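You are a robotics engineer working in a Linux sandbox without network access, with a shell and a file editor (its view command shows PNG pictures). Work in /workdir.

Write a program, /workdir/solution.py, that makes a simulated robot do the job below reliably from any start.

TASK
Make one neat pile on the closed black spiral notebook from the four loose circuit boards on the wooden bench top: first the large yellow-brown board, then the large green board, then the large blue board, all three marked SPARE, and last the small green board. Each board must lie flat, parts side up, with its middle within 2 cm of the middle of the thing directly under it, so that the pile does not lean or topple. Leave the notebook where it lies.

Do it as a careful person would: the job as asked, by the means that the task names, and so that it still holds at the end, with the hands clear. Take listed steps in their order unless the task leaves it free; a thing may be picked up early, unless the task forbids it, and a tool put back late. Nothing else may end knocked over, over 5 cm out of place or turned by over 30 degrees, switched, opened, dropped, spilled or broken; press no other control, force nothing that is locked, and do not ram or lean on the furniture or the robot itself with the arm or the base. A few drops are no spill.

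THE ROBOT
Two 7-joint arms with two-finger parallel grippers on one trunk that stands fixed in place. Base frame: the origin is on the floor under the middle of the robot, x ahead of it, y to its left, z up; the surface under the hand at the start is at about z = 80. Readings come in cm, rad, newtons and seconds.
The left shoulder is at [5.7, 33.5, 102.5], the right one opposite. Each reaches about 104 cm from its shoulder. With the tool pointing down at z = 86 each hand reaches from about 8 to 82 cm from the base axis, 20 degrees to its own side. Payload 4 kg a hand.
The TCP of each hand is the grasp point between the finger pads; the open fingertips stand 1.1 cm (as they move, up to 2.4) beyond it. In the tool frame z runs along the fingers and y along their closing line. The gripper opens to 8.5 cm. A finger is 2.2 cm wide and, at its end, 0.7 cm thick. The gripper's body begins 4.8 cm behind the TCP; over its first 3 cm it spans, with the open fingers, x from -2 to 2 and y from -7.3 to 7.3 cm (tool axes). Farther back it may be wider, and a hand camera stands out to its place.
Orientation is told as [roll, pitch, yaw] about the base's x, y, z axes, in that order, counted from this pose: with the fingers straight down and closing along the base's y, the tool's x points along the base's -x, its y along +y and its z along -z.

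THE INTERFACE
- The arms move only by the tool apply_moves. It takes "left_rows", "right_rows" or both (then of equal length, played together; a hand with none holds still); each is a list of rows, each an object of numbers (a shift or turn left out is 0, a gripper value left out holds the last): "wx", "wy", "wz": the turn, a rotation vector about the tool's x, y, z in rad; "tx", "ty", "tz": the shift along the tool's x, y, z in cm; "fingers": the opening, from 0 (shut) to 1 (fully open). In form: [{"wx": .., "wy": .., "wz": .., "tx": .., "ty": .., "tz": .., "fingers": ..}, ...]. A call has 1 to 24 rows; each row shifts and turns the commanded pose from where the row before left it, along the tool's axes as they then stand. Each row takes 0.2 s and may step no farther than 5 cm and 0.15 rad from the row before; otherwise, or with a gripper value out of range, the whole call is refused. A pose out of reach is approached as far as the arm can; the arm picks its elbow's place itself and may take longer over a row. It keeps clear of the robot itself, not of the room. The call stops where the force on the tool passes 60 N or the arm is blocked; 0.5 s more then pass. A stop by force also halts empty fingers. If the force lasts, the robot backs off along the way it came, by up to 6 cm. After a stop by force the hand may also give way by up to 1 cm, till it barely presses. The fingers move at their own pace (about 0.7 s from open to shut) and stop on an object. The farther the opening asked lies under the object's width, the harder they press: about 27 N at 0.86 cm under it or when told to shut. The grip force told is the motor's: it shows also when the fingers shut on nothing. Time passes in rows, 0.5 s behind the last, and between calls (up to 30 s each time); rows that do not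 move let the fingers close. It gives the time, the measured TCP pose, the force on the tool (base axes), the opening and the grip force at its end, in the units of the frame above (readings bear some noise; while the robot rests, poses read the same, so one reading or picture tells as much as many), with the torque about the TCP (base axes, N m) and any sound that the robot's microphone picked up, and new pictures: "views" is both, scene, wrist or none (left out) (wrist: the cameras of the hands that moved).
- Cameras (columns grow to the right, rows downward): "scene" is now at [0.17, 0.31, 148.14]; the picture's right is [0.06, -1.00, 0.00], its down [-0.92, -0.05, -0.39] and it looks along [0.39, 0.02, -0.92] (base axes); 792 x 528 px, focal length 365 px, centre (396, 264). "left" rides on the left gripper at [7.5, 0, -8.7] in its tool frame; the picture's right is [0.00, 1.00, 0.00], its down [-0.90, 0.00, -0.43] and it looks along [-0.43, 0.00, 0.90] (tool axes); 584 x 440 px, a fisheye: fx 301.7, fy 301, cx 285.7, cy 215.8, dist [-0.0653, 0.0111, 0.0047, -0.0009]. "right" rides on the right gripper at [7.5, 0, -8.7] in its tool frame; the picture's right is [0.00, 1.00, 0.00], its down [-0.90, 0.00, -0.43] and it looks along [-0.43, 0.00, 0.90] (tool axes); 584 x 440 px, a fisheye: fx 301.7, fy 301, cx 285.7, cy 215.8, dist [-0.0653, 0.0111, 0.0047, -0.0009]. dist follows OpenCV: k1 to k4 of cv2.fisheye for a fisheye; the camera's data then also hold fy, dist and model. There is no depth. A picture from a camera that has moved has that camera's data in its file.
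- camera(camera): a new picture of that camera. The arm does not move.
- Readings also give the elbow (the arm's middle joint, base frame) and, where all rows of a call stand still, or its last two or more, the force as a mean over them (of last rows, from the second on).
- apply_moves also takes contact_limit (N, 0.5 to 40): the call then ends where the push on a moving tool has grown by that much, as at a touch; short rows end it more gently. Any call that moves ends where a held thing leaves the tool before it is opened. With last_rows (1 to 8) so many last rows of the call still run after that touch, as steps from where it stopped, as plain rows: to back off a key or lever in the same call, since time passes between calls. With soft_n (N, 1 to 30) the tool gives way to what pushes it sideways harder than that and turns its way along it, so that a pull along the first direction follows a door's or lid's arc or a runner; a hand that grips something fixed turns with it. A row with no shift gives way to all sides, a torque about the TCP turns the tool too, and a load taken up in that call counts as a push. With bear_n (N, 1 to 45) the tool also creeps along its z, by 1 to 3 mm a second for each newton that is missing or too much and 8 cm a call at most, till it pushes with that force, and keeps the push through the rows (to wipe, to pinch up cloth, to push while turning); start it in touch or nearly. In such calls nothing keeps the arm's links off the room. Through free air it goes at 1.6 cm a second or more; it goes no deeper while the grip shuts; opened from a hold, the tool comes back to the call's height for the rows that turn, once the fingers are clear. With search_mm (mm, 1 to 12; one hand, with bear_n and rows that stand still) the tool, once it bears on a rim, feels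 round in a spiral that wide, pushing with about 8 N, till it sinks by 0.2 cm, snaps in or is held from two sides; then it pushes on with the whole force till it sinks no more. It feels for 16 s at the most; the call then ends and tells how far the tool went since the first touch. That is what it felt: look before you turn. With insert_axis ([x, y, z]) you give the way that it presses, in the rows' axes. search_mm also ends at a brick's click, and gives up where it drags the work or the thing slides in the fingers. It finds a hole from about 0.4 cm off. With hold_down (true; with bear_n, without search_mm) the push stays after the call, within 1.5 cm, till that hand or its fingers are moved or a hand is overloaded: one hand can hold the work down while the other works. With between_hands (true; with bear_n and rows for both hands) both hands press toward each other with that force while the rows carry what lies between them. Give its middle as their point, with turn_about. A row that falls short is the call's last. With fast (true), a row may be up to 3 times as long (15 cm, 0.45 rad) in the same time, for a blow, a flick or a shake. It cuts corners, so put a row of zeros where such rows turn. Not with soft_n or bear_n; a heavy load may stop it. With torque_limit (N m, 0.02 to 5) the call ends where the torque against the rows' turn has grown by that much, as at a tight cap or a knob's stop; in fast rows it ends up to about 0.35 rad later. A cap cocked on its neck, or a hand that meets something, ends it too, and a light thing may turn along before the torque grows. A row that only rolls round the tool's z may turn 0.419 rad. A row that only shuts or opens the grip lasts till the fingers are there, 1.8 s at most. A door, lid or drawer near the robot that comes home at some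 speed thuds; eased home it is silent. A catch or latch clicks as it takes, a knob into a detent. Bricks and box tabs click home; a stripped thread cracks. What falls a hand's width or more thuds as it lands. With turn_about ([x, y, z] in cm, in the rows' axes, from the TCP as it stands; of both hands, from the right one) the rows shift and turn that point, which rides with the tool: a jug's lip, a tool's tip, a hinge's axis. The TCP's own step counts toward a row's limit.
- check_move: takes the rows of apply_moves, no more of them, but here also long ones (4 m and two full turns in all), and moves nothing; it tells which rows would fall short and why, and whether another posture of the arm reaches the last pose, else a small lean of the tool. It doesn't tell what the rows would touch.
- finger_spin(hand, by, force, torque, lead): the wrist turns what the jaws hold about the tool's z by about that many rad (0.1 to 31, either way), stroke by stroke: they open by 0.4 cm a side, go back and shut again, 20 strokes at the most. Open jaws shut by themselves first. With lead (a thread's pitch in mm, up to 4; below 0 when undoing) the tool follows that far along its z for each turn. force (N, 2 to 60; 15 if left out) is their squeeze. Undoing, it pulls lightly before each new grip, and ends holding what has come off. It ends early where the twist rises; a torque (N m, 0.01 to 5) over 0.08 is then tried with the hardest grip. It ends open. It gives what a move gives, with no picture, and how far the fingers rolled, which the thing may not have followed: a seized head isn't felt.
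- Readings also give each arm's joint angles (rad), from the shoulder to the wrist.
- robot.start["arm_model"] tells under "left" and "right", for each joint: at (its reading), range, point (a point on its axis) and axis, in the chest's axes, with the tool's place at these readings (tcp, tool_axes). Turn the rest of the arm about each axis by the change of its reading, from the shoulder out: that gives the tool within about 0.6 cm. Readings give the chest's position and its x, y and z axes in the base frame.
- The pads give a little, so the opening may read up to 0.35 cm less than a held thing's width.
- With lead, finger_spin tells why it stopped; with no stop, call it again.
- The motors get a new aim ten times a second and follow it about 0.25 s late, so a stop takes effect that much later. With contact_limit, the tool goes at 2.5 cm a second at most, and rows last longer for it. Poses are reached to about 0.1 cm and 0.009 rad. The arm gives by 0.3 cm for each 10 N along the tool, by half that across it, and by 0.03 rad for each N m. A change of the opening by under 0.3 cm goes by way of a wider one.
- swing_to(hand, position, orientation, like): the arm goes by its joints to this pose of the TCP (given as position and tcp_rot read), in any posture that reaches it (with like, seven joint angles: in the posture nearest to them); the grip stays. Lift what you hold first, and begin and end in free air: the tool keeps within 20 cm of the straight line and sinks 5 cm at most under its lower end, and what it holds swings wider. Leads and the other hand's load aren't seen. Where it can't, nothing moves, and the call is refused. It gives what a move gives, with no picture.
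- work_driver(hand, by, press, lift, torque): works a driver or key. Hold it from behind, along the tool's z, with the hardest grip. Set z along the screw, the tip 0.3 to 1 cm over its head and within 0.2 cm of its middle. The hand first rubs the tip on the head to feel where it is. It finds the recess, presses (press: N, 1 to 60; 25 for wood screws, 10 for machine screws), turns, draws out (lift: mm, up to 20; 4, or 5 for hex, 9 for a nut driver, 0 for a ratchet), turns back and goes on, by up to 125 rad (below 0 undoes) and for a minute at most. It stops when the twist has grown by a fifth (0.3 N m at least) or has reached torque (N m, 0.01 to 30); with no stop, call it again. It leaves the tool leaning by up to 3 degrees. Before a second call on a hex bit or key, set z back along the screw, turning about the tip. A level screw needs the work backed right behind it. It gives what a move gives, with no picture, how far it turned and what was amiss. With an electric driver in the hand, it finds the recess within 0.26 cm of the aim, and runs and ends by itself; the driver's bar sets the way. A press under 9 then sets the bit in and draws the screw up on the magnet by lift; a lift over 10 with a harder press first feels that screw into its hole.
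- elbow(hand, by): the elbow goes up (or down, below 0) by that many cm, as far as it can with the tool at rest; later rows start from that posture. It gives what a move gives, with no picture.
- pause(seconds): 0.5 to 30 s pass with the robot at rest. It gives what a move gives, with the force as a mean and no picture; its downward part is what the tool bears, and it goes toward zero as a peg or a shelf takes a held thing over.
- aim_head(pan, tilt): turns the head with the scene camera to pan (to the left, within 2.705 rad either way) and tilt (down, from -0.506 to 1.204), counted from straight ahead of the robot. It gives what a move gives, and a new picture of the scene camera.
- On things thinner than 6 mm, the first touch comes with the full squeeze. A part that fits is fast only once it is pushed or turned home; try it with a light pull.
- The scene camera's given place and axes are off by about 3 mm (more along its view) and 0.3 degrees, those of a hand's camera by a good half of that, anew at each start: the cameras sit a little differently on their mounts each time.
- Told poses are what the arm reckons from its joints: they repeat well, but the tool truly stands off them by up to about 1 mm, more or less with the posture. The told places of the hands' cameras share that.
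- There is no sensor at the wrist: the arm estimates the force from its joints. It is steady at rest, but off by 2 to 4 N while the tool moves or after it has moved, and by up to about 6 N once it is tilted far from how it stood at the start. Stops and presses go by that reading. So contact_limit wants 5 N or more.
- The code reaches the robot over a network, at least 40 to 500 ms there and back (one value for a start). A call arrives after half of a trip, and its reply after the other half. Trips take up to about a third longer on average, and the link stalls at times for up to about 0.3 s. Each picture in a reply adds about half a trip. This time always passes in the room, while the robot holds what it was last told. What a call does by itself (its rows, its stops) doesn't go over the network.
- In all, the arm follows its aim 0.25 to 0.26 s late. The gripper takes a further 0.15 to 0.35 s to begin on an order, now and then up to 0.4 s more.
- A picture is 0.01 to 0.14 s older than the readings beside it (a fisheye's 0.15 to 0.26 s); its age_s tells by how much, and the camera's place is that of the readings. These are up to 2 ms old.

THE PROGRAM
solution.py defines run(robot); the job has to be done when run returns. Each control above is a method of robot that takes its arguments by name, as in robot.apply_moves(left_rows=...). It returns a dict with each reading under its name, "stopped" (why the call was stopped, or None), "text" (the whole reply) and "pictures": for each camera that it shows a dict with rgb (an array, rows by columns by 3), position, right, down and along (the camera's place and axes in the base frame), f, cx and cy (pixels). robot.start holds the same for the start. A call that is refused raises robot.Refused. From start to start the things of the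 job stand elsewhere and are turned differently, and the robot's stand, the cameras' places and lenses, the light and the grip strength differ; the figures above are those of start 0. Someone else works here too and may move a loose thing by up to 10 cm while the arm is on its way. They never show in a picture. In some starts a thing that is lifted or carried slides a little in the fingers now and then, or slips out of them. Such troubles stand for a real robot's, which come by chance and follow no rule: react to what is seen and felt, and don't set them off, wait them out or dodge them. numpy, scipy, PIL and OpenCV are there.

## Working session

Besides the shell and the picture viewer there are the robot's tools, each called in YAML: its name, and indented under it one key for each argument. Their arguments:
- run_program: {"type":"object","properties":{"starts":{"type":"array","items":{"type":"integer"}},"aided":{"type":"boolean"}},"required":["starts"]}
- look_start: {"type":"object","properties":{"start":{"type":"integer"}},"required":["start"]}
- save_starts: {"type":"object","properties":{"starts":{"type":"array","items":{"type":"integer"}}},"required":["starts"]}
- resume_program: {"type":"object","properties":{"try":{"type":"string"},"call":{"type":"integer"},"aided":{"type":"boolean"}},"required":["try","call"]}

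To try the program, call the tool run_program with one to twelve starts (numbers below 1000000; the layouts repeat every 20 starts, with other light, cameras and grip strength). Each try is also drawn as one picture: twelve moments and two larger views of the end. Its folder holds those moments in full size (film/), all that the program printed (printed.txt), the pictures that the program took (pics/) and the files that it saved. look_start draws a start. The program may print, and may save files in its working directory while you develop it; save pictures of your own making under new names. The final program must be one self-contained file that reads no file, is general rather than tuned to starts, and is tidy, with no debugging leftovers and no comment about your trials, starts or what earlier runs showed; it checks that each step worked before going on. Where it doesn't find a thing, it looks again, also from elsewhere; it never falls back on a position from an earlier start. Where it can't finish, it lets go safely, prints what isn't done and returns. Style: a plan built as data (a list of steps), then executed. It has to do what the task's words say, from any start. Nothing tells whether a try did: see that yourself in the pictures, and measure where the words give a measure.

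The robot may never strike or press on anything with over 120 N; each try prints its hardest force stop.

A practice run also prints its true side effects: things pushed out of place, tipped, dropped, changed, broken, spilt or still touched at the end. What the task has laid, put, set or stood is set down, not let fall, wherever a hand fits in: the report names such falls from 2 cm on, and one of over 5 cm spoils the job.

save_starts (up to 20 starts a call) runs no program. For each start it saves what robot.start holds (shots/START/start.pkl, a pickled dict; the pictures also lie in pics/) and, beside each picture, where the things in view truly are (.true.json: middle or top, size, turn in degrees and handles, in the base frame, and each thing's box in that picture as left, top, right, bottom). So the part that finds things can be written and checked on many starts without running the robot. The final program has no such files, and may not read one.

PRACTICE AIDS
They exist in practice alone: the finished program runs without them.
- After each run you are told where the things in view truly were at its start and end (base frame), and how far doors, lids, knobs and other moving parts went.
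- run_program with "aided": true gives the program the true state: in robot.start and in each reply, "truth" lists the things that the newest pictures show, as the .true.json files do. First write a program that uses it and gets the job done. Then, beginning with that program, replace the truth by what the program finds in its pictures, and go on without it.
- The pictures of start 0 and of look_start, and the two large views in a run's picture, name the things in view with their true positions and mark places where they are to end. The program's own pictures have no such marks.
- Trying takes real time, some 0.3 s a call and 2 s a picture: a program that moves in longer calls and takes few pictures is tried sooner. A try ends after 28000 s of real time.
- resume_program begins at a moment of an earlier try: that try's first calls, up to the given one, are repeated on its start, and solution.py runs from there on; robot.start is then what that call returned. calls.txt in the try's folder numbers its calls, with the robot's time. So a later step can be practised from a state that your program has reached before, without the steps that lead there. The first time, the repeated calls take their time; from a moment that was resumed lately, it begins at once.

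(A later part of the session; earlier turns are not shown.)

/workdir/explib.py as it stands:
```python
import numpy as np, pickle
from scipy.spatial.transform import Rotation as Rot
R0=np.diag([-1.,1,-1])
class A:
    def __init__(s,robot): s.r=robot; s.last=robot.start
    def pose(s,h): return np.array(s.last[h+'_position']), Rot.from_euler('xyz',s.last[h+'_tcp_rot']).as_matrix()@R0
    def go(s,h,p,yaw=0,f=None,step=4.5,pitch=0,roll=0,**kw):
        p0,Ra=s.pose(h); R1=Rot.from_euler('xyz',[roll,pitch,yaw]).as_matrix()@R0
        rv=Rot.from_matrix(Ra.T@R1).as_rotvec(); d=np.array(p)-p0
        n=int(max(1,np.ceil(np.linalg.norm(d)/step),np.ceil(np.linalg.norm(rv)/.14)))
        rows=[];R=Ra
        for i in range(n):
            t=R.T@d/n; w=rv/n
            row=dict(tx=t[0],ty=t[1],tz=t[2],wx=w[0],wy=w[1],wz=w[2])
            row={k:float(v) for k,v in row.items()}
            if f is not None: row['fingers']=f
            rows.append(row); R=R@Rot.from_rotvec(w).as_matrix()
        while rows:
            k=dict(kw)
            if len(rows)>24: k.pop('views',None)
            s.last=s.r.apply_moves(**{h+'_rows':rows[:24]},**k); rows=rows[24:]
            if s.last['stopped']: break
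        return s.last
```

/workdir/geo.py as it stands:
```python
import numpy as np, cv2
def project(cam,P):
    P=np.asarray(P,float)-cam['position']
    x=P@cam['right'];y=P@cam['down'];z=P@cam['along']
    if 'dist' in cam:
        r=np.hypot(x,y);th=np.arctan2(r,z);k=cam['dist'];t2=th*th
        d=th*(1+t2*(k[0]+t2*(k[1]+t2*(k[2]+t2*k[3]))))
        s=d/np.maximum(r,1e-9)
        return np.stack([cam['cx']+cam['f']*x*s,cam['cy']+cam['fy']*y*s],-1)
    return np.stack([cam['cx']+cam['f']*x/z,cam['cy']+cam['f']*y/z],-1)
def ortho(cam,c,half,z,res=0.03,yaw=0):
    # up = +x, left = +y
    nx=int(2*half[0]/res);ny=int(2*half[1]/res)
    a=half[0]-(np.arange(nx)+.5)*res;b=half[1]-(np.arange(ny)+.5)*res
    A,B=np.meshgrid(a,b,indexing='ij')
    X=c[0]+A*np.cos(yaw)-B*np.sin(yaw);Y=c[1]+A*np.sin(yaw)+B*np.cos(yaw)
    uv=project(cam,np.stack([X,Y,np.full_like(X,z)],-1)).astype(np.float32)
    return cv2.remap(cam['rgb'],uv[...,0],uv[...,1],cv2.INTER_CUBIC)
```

run_program:
  starts: [0]
  aided: true

```text
start 0: the program ran to its end; ended at 100 s after 79 calls; force stops 0; side effects: none; picture: runs/005_start0/film.png
truly, at the start (base frame, cm): spare circuit board middle [41.6, -25.8, 80.9], turned 90.0 degrees; notebook middle [47.0, 1.3, 80.6], turned 24.0 degrees; spare circuit board middle [46.0, 23.3, 80.9], turned 90.0 degrees; spare circuit board middle [40.7, 49.0, 80.9], turned 90.0 degrees; scrap circuit board middle [39.2, -44.3, 80.8], turned 90.0 degrees; long screwdriver middle [67.8, -10.4, 83.2], turned 91.0 degrees; wall mount rail middle [66.8, 19.0, 82.8], turned 92.0 degrees; spares drawer middle [46.7, -12.7, 66.3], slid to 0.0 (shut 0.0, open 28.0); aa battery middle [48.5, 63.0, 80.7], turned 100.0 degrees; tool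 drawer middle [46.6, 49.7, 66.3], slid to -0.0 (shut 0.0, open 28.0)
truly, at the end (base frame, cm): spare circuit board middle [46.3, -4.8, 82.2], turned 179.0 degrees; notebook middle [47.0, 1.3, 80.6], turned 24.0 degrees; spare circuit board middle [48.0, 0.8, 83.4], turned -156.0 degrees; spare circuit board middle [48.3, 1.4, 85.2], turned -156.0 degrees; scrap circuit board middle [49.3, 0.5, 86.9], turned 114.0 degrees; wall mount rail middle [66.8, 19.0, 82.8], turned 92.0 degrees; long screwdriver middle [67.8, -10.4, 83.2], turned 91.0 degrees; tool drawer middle [46.6, 49.7, 66.3], slid to -0.0 (shut 0.0, open 28.0); spares drawer middle [46.7, -12.7, 66.3], slid to 0.0 (shut 0.0, open 28.0); aa battery middle [48.5, 63.0, 80.7], turned 100.0 degrees; mains lead plug middle [38.4, 65.1, 84.2], turned 90.0 degrees; screw dish middle [63.5, -59.6, 81.0], turned 90.0 degrees; clear fuse middle [55.0, 65.5, 80.3], turned 115.0 degrees; aa battery middle [66.0, 66.5, 80.7], turned 165.0 degrees; test socket switch middle [37.9, 73.1, 83.7], turned to -12.0 degrees (shut -12.0, open 12.0)
truly, parts that move: spares drawer slides from 0 (shut) to 280 (open) mm: 0 at the start, 0 to 0 on the way, 0 at the end; tool drawer slides from 0 (shut) to 280 (open) mm: -0 at the start, -0 to -0 on the way, -0 at the end; test socket switch turns from -12 (shut) to 12 (open) degrees: -12 at the start, -12 to -12 on the way, -12 at the end
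.0, 16.0, 1.7], 'yaw': -156.0, 'tilt': 4, 'foot_top_z': [82.2, 85.0]}
after [([46.3, -4.8, 82.2], 179.0, 0, [81.3, 83.1]), ([48.0, 0.8, 83.5], -156.0, 8, [81.3, 85.6]), ([40.7, 49.0, 80.9], 90.0, 0, [80.0, 81.8]), ([39.2, -44.3, 80.8], 90.0, 0, [80.0, 81.6])]
B down [41.29, 49.65, 82.89] None [-0.7, 0.6, 1.6]
grip 1.87 26.0 {'name': 'spare circuit board', 'centre': [40.7, 49.0, 80.9], 'size': [11.0, 16.0, 1.8], 'yaw': 90.0, 'tilt': 0, 'foot_top_z': [80.0, 81.8]}
lift 1.87 [-2.4, -0.3, -1.8] None {'name': 'spare circuit board', 'centre': [40.7, 49.0, 86.6], 'size': [11.0, 16.0, 1.8], 'yaw': 90.0, 'tilt': 1, 'foot_top_z': [85.6, 87.5]}
over [47.79, 1.15, 88.48] 1.87 None [48.72637395  0.8645313 ] {'name': 'spare circuit board', 'centre': [48.7, 1.0, 86.4], 'size': [11.0, 16.0, 1.8], 'yaw': -156.0, 'tilt': 0, 'foot_top_z': [85.5, 87.4]}
set [47.82, 1.1, 87.53] [-0.7, -0.7, 0.6] stopped in row 12 (left hand): the force on the tool changed by as much as was asked; the commanded pose now lies on the row's line, as far along as the tool got {'name': 'spare circuit board', 'centre': [48.7, 1.0, 85.5], 'size': [11.0, 16.0, 1.8], 'yaw': -156.0, 'tilt': 0, 'foot_top_z': [84.6, 86.4]}
after [([46.3, -4.8, 82.2], 179.0, 0, [81.3, 83.1]), ([48.0, 0.8, 83.4], -156.0, 8, [81.3, 85.6]), ([48.3, 1.2, 85.2], -156.0, 8, [83.2, 87.2]), ([39.2, -44.3, 80.8], 90.0, 0, [80.0, 81.6])]
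S down [39.51, -42.99, 82.98] None [-1.0, 0.6, 0.2]
grip 1.87 26.9 {'name': 'scrap circuit board', 'centre': [39.2, -44.3, 80.8], 'size': [5.0, 7.0, 1.6], 'yaw': 90.0, 'tilt': 0, 'foot_top_z': [80.0, 81.6]}
lift 1.87 [-0.2, 0.8, -2.9] None {'name': 'scrap circuit board', 'centre': [39.2, -44.3, 88.0], 'size': [5.0, 7.0, 1.6], 'yaw': 90.0, 'tilt': 0, 'foot_top_z': [87.2, 88.8]}
over [49.05, 1.76, 90.02] 1.87 None [49.46786233  0.4284178 ] {'name': 'scrap circuit board', 'centre': [49.2, 0.5, 87.8], 'size': [5.0, 7.0, 1.6], 'yaw': 114.0, 'tilt': 0, 'foot_top_z': [87.0, 88.6]}
set [49.17, 1.79, 89.09] [-0.4, -1.1, -0.5] stopped in row 14 (right hand): the force on the tool changed by as much as was asked; the commanded pose now lies on the row's line, as far along as the tool got {'name': 'scrap circuit board', 'centre': [49.4, 0.5, 86.9], 'size': [5.0, 7.0, 1.6], 'yaw': 114.0, 'tilt': 0, 'foot_top_z': [86.1, 87.8]}
after [([46.3, -4.8, 82.2], 179.0, 0, [81.3, 83.1]), ([48.0, 0.8, 83.4], -156.0, 8, [81.3, 85.6]), ([48.3, 1.4, 85.2], -156.0, 8, [83.2, 87.2]), ([49.3, 0.5, 86.9], 114.0, 8, [85.7, 88.0])]
```

```bash
cd /workdir; head -14 runs/005_start0/printed.txt | cut -c1-420; ls runs/005_start0/pics | head -20
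```

```text
Y down [39.84, -25.02, 82.82] None [-2.4, 0.9, -1.8]
grip 1.19 26.4 {'name': 'spare circuit board', 'centre': [41.6, -25.7, 80.9], 'size': [11.0, 16.0, 1.8], 'yaw': 90.0, 'tilt': 0, 'foot_top_z': [80.0, 81.8]}
lift 1.19 [-0.5, 0.3, -3.1] None {'name': 'spare circuit board', 'centre': [41.6, -25.8, 83.3], 'size': [11.0, 16.0, 1.8], 'yaw': 89.0, 'tilt': 1, 'foot_top_z': [82.3, 84.3]}
over [45.61, -5.85, 85.19] 1.19 None [47.   1.3] {'name': 'spare circuit board', 'centre': [46.3, -4.0, 83.2], 'size': [11.0, 16.0, 1.8], 'yaw': 180.0, 'tilt': 0, 'foot_top_z': [82.3, 84.2]}
set [45.67, -6.47, 85.24] [-1.4, 1.5, -2.4] None {'name': 'spare circuit board', 'centre': [46.3, -4.7, 83.3], 'size': [11.0, 16.0, 1.8], 'yaw': 179.0, 'tilt': 2, 'foot_top_z': [82.1, 84.4]}
after [([46.3, -4.8, 82.2], 179.0, 0, [81.3, 83.1]), ([46.0, 23.3, 80.9], 90.0, 0, [80.0, 81.7]), ([40.7, 49.0, 80.9], 90.0, 0, [80.0, 81.8]), ([39.2, -44.3, 80.8], 90.0, 0, [80.0, 81.6])]
G down [46.7, 23.96, 82.84] None [-2.4, -0.3, 3.0]
grip 0.92 26.6 {'name': 'spare circuit board', 'centre': [46.0, 23.3, 80.9], 'size': [11.0, 16.0, 1.7], 'yaw': 90.0, 'tilt': 0, 'foot_top_z': [80.0, 81.7]}
lift 0.92 [-2.0, -0.3, -2.9] None {'name': 'spare circuit board', 'centre': [45.9, 23.4, 85.1], 'size': [11.0, 16.0, 1.7], 'yaw': 90.0, 'tilt': 0, 'foot_top_z': [84.3, 86.0]}
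over [47.07, 0.97, 86.73] 0.92 None [47.91419025  0.72185107] {'name': 'spare circuit board', 'centre': [48.0, 0.8, 84.8], 'size': [11.0, 16.0, 1.7], 'yaw': -156.0, 'tilt': 0, 'foot_top_z': [83.9, 85.8]}
set [47.06, 1.0, 85.54] [-0.1, 0.5, 1.4] stopped in row 16 (left hand): the force on the tool changed by as much as was asked; the commanded pose now lies on the row's line, as far along as the tool got {'name': 'spare circuit board', 'centre': [48.0, 0.8, 83.6], 'size': [11.0, 16.0, 1.7], 'yaw': -156.0, 'tilt': 4, 'foot_top_z': [82.2, 85.0]}
after [([46.3, -4.8, 82.2], 179.0, 0, [81.3, 83.1]), ([48.0, 0.8, 83.5], -156.0, 8, [81.3, 85.6]), ([40.7, 49.0, 80.9], 90.0, 0, [80.0, 81.8]), ([39.2, -44.3, 80.8], 90.0, 0, [80.0, 81.6])]
B down [41.29, 49.65, 82.89] None [-0.7, 0.6, 1.6]
grip 1.87 26.0 {'name': 'spare circuit board', 'centre': [40.7, 49.0, 80.9], 'size': [11.0, 16.0, 1.8], 'yaw': 90.0, 'tilt': 0, 'foot_top_z': [80.0, 81.8]}
000_left.json
000_left.png
000_right.json
000_right.png
000_scene.json
000_scene.png
001_scene.json
001_scene.png
003_right.json
003_right.png
005_right.json
005_right.png
009_right.json
009_right.png
010_right.json
010_right.png
012_right.json
012_right.png
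015_right.json
015_right.png
```

View /workdir/runs/005_start0/film.png

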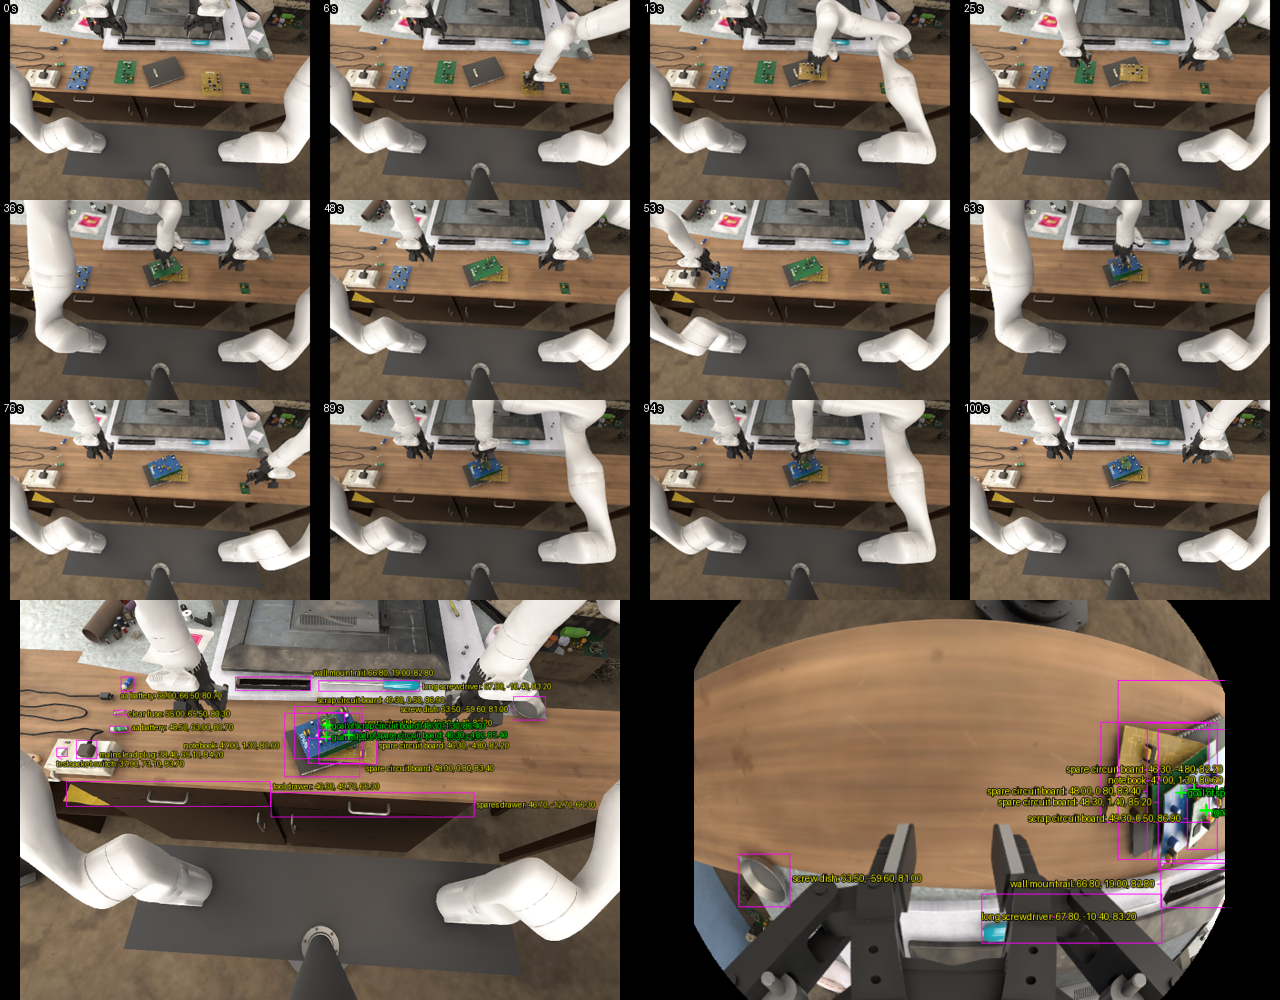

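```bash
cd /workdir; cat explib.py > solution.py; cat >> solution.py <<'E'
def run(robot):
    a=A(robot)
    a.go('left',(45,35,100),0,f=.35); a.go('right',(45,-35,100),0,f=.35)
    for h,s in (('right',-1),('left',1)):
        for p in [(34,58),(58,55),(45,30),(36,0),(51,-6)]:
            out=[]
            for yaw in (0.0,-.3,1.5,3.1,4.2,3.1,1.5,0):
                r=a.go(h,(p[0],p[1]*s,90),yaw*s)
                e=np.linalg.norm(np.array(r[h+'_position'])-(p[0],p[1]*s,90)); ey=(r[h+'_tcp_rot'][2]-yaw*s+np.pi)%(2*np.pi)-np.pi
                out.append('%.1f:j7=%.2f e=%.1f/%.2f el=%d,%d'%(yaw,r[h+'_joint angles'][6],e,ey,r[h+'_elbow'][1],r[h+'_elbow'][2]))
            print(h,p,' | '.join(out[:6]))
        a.go(h,(45,35*s,100),0)
E
cat > col.py <<'E'
import pickle,json,numpy as np,cv2
from geo import *
def hsv(c):
    h=cv2.cvtColor(np.float32(c).reshape(1,-1,3)/255,cv2.COLOR_RGB2HSV)[0]; return h
res={}
for s in range(20):
    d=pickle.load(open(f'shots/{s}/start.pkl','rb'))
    T=json.load(open(f'shots/{s}/pics/000_scene.true.json'))['things']
    b=sorted([t for t in T if 'board' in t['name'] or 'note' in t['name']],key=lambda t:(t['name'],t['centre'][1]))
    for cam,pic in d['pictures'].items():
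        for k,t in zip('NSYGB',b):
            p=t['centre'];half=(t['size'][1]/2-.5,t['size'][0]/2-.5)
            uv=project(pic,np.array(p))
            if not(30<uv[0]<pic['rgb'].shape[1]-30 and 50<uv[1]<(230 if cam!='scene' else 500)):continue
            im=ortho(pic,p,half,81.3 if k=='N' else 80.16,.2,np.radians(t['yaw']-90)).reshape(-1,3); im=im[im.sum(1)>0]
            res.setdefault(k,[]).append(hsv(np.median(im,0))[0])
            if k=='Y':
                im=ortho(pic,(p[0],p[1]),(8,7.2),80,.2); im=np.vstack([im[:,:4].reshape(-1,3),im[:,-4:].reshape(-1,3)]); im=im[im.sum(1)>0]
                res.setdefault('W',[]).append(hsv(np.median(im,0))[0])
for k,v in res.items():
    v=np.array(v);print(k,len(v),'H',np.percentile(v[:,0],[0,10,50,90,100]).round(),'S',np.percentile(v[:,1],[0,10,50,90,100]).round(2),'V',np.percentile(v[:,2],[0,10,50,90,100]).round(2))
print(np.sort(np.array(res['Y'])[:,0]-np.array(res['W'])[:,0]).round())
from PIL import Image
ims=[]
for s,c in ((1,'right'),(4,'right'),(5,'right'),(18,'right')):
    d=pickle.load(open(f'shots/{s}/start.pkl','rb'))
    t=[t for t in json.load(open(f'shots/{s}/pics/000_scene.true.json'))['things'] if 'note' in t['name']][0]
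    im=ortho(d['pictures'][c],t['centre'],(12,9),81.3,.05,np.radians(t['yaw']-90)).copy()
    cv2.rectangle(im,(25,30),(335,450),(255,0,0),1); ims.append(im)
Image.fromarray(np.hstack(ims)).save('pics/b.png')
E
python3 col.py
```

```text
N 57 H [  0.  20.  27.  38. 340.] S [0.   0.04 0.12 0.19 0.28] V [0.21 0.25 0.29 0.34 0.38]
S 36 H [ 91. 103. 113. 125. 130.] S [0.31 0.33 0.36 0.4  0.41] V [0.25 0.28 0.32 0.36 0.4 ]
Y 42 H [35. 37. 40. 41. 43.] S [0.47 0.52 0.56 0.59 0.62] V [0.48 0.52 0.6  0.67 0.8 ]
W 42 H [24. 26. 27. 29. 29.] S [0.39 0.42 0.45 0.48 0.54] V [0.44 0.48 0.57 0.64 0.72]
G 56 H [ 78. 122. 133. 140. 146.] S [0.19 0.25 0.41 0.5  0.55] V [0.33 0.38 0.44 0.56 0.75]
B 39 H [210. 213. 214. 218. 221.] S [0.23 0.3  0.46 0.58 0.62] V [0.41 0.42 0.52 0.64 0.74]
[ 9. 10. 10. 11. 11. 11. 11. 11. 12. 12. 12. 12. 12. 12. 12. 12. 12. 12.
 12. 12. 12. 12. 12. 13. 13. 13. 13. 13. 13. 13. 13. 13. 13. 13. 14. 14.
 14. 14. 14. 15. 15. 15.]
```

run_program:
  starts: [0]

```text
start 0: the program ran to its end; ended at 214 s after 84 calls; force stops 0; side effects: none; picture: runs/006_start0/film.png
truly, at the start (base frame, cm): spare circuit board middle [41.6, -25.8, 80.9], turned 90.0 degrees; notebook middle [47.0, 1.3, 80.6], turned 24.0 degrees; spare circuit board middle [46.0, 23.3, 80.9], turned 90.0 degrees; spare circuit board middle [40.7, 49.0, 80.9], turned 90.0 degrees; scrap circuit board middle [39.2, -44.3, 80.8], turned 90.0 degrees; long screwdriver middle [67.8, -10.4, 83.2], turned 91.0 degrees; wall mount rail middle [66.8, 19.0, 82.8], turned 92.0 degrees; spares drawer middle [46.7, -12.7, 66.3], slid to 0.0 (shut 0.0, open 28.0); aa battery middle [48.5, 63.0, 80.7], turned 100.0 degrees; tool drawer middle [46.6, 49.7, 66.3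], slid to -0.0 (shut 0.0, open 28.0)
truly, at the end (base frame, cm): spare circuit board middle [41.6, -25.8, 80.9], turned 90.0 degrees; notebook middle [47.0, 1.3, 80.6], turned 24.0 degrees; spare circuit board middle [46.0, 23.3, 80.9], turned 90.0 degrees; spare circuit board middle [40.7, 49.0, 80.9], turned 90.0 degrees; scrap circuit board middle [39.2, -44.3, 80.8], turned 90.0 degrees; wall mount rail middle [66.8, 19.0, 82.8], turned 92.0 degrees; long screwdriver middle [67.8, -10.4, 83.2], turned 91.0 degrees; aa battery middle [48.5, 63.0, 80.7], turned 100.0 degrees; mains lead plug middle [38.4, 65.1, 84.2], turned 90.0 degrees; screw dish middle [63.5, -59.6, 81.0], turned 90.0 degrees; tool drawer middle [46.6, 49.7, 66.3], slid to -0.0 (shut 0.0, open 28.0); clear fuse middle [55.0, 65.5, 80.3], turned 115.0 degrees; spares drawer middle [46.7, -12.7, 66.3], slid to 0.0 (shut 0.0, open 28.0); test socket switch middle [37.9, 73.1, 83.7], turned to -12.0 degrees (shut -12.0, open 12.0); aa battery middle [66.0, 66.5, 80.7], turned 165.0 degrees; mount bolt middle [84.5, -42.5, 82.4], turned 70.0 degrees
truly, parts that move: spares drawer slides from 0 (shut) to 280 (open) mm: 0 at the start, 0 to 0 on the way, 0 at the end; tool drawer slides from 0 (shut) to 280 (open) mm: -0 at the start, -0 to -0 on the way, -0 at the end; test socket switch turns from -12 (shut) to 12 (open) degrees: -12 at the start, -12 to -12 on the way, -12 at the end
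right (34, 58) 0.0:j7=3.06 e=0.1/-0.00 el=-60,134 | -0.3:j7=3.06 e=0.1/-0.00 el=-69,122 | 1.5:j7=1.53 e=0.1/0.00 el=-61,133 | 3.1:j7=0.24 e=0.1/-0.00 el=-53,139 | 4.2:j7=-0.64 e=0.1/0.00 el=-48,141 | 3.1:j7=0.27 e=0.0/0.00 el=-53,139
right (58, 55) 0.0:j7=2.87 e=0.1/-0.00 el=-63,120 | -0.3:j7=3.06 e=0.1/-0.00 el=-66,111 | 1.5:j7=1.32 e=0.1/0.00 el=-65,117 | 3.1:j7=-0.21 e=0.1/0.00 el=-63,122 | 4.2:j7=-1.24 e=0.1/0.00 el=-61,125 | 3.1:j7=-0.22 e=0.1/0.00 el=-63,121
right (45, 30) 0.0:j7=1.94 e=0.1/0.00 el=-59,119 | -0.3:j7=2.22 e=0.0/0.00 el=-59,118 | 1.5:j7=0.61 e=0.2/0.00 el=-56,128 | 3.1:j7=-0.70 e=0.0/-0.00 el=-49,136 | 4.2:j7=-1.59 e=0.1/-0.00 el=-43,139 | 3.1:j7=-0.70 e=0.0/0.00 el=-49,136
right (36, 0) 0.0:j7=1.37 e=0.2/-0.00 el=-30,123 | -0.3:j7=1.65 e=0.1/0.00 el=-30,121 | 1.5:j7=0.03 e=0.0/-0.00 el=-30,130 | 3.1:j7=-1.29 e=0.1/-0.00 el=-26,136 | 4.2:j7=-2.22 e=0.1/-0.00 el=-24,138 | 3.1:j7=-1.30 e=0.1/0.01 el=-26,136
right (51, -6) 0.0:j7=1.80 e=0.1/-0.00 el=-24,118 | -0.3:j7=2.10 e=0.1/0.00 el=-24,118 | 1.5:j7=0.36 e=0.1/0.00 el=-24,121 | 3.1:j7=-1.13 e=0.1/0.00 el=-22,125 | 4.2:j7=-2.14 e=0.0/0.00 el=-21,128 | 3.1:j7=-1.14 e=0.0/0.00 el=-22,125
left (34, 58) 0.0:j7=2.94 e=0.1/-0.00 el=64,130 | -0.3:j7=3.06 e=0.1/0.00 el=69,123 | 1.5:j7=1.53 e=0.0/0.00 el=61,133 | 3.1:j7=0.27 e=0.1/-0.01 el=53,139 | 4.2:j7=-0.64 e=0.1/0.00 el=48,141 | 3.1:j7=0.28 e=0.1/-0.00 el=52,139
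left (58, 55) 0.0:j7=2.86 e=0.1/-0.00 el=63,120 | -0.3:j7=3.06 e=0.2/0.00 el=66,111 | 1.5:j7=1.32 e=0.1/-0.00 el=64,118 | 3.1:j7=-0.19 e=0.2/0.00 el=62,122 | 4.2:j7=-1.23 e=0.1/0.01 el=60,126 | 3.1:j7=-0.20 e=0.0/-0.01 el=63,122
left (45, 30) 0.0:j7=1.95 e=0.1/0.00 el=59,120 | -0.3:j7=2.23 e=0.1/-0.01 el=59,118 | 1.5:j7=0.62 e=0.0/0.00 el=56,128 | 3.1:j7=-0.69 e=0.1/0.00 el=48,136 | 4.2:j7=-1.58 e=0.1/0.00 el=43,139 | 3.1:j7=-0.69 e=0.1/-0.00 el=48,136
left (36, 0) 0.0:j7=1.38 e=0.1/-0.00 el=30,123 | -0.3:j7=1.66 e=0.1/0.00 el=30,122 | 1.5:j7=0.06 e=0.1/-0.00 el=29,130 | 3.1:j7=-1.29 e=0.0/0.00 el=26,136 | 4.2:j7=-2.19 e=0.1/-0.00 el=24,138 | 3.1:j7=-1.28 e=0.1/-0.01 el=26,136
left (51, -6) 0.0:j7=1.81 e=0.1/0.00 el=24,118 | -0.3:j7=2.10 e=0.1/-0.00 el=24,118 | 1.5:j7=0.37 e=0.1/0.01 el=24,122 | 3.1:j7=-1.12 e=0.1/-0.01 el=22,126 | 4.2:j7=-2.12 e=0.1/-0.00 el=20,128 | 3.1:j7=-1.12 e=0.1/0.00 el=22,126
```

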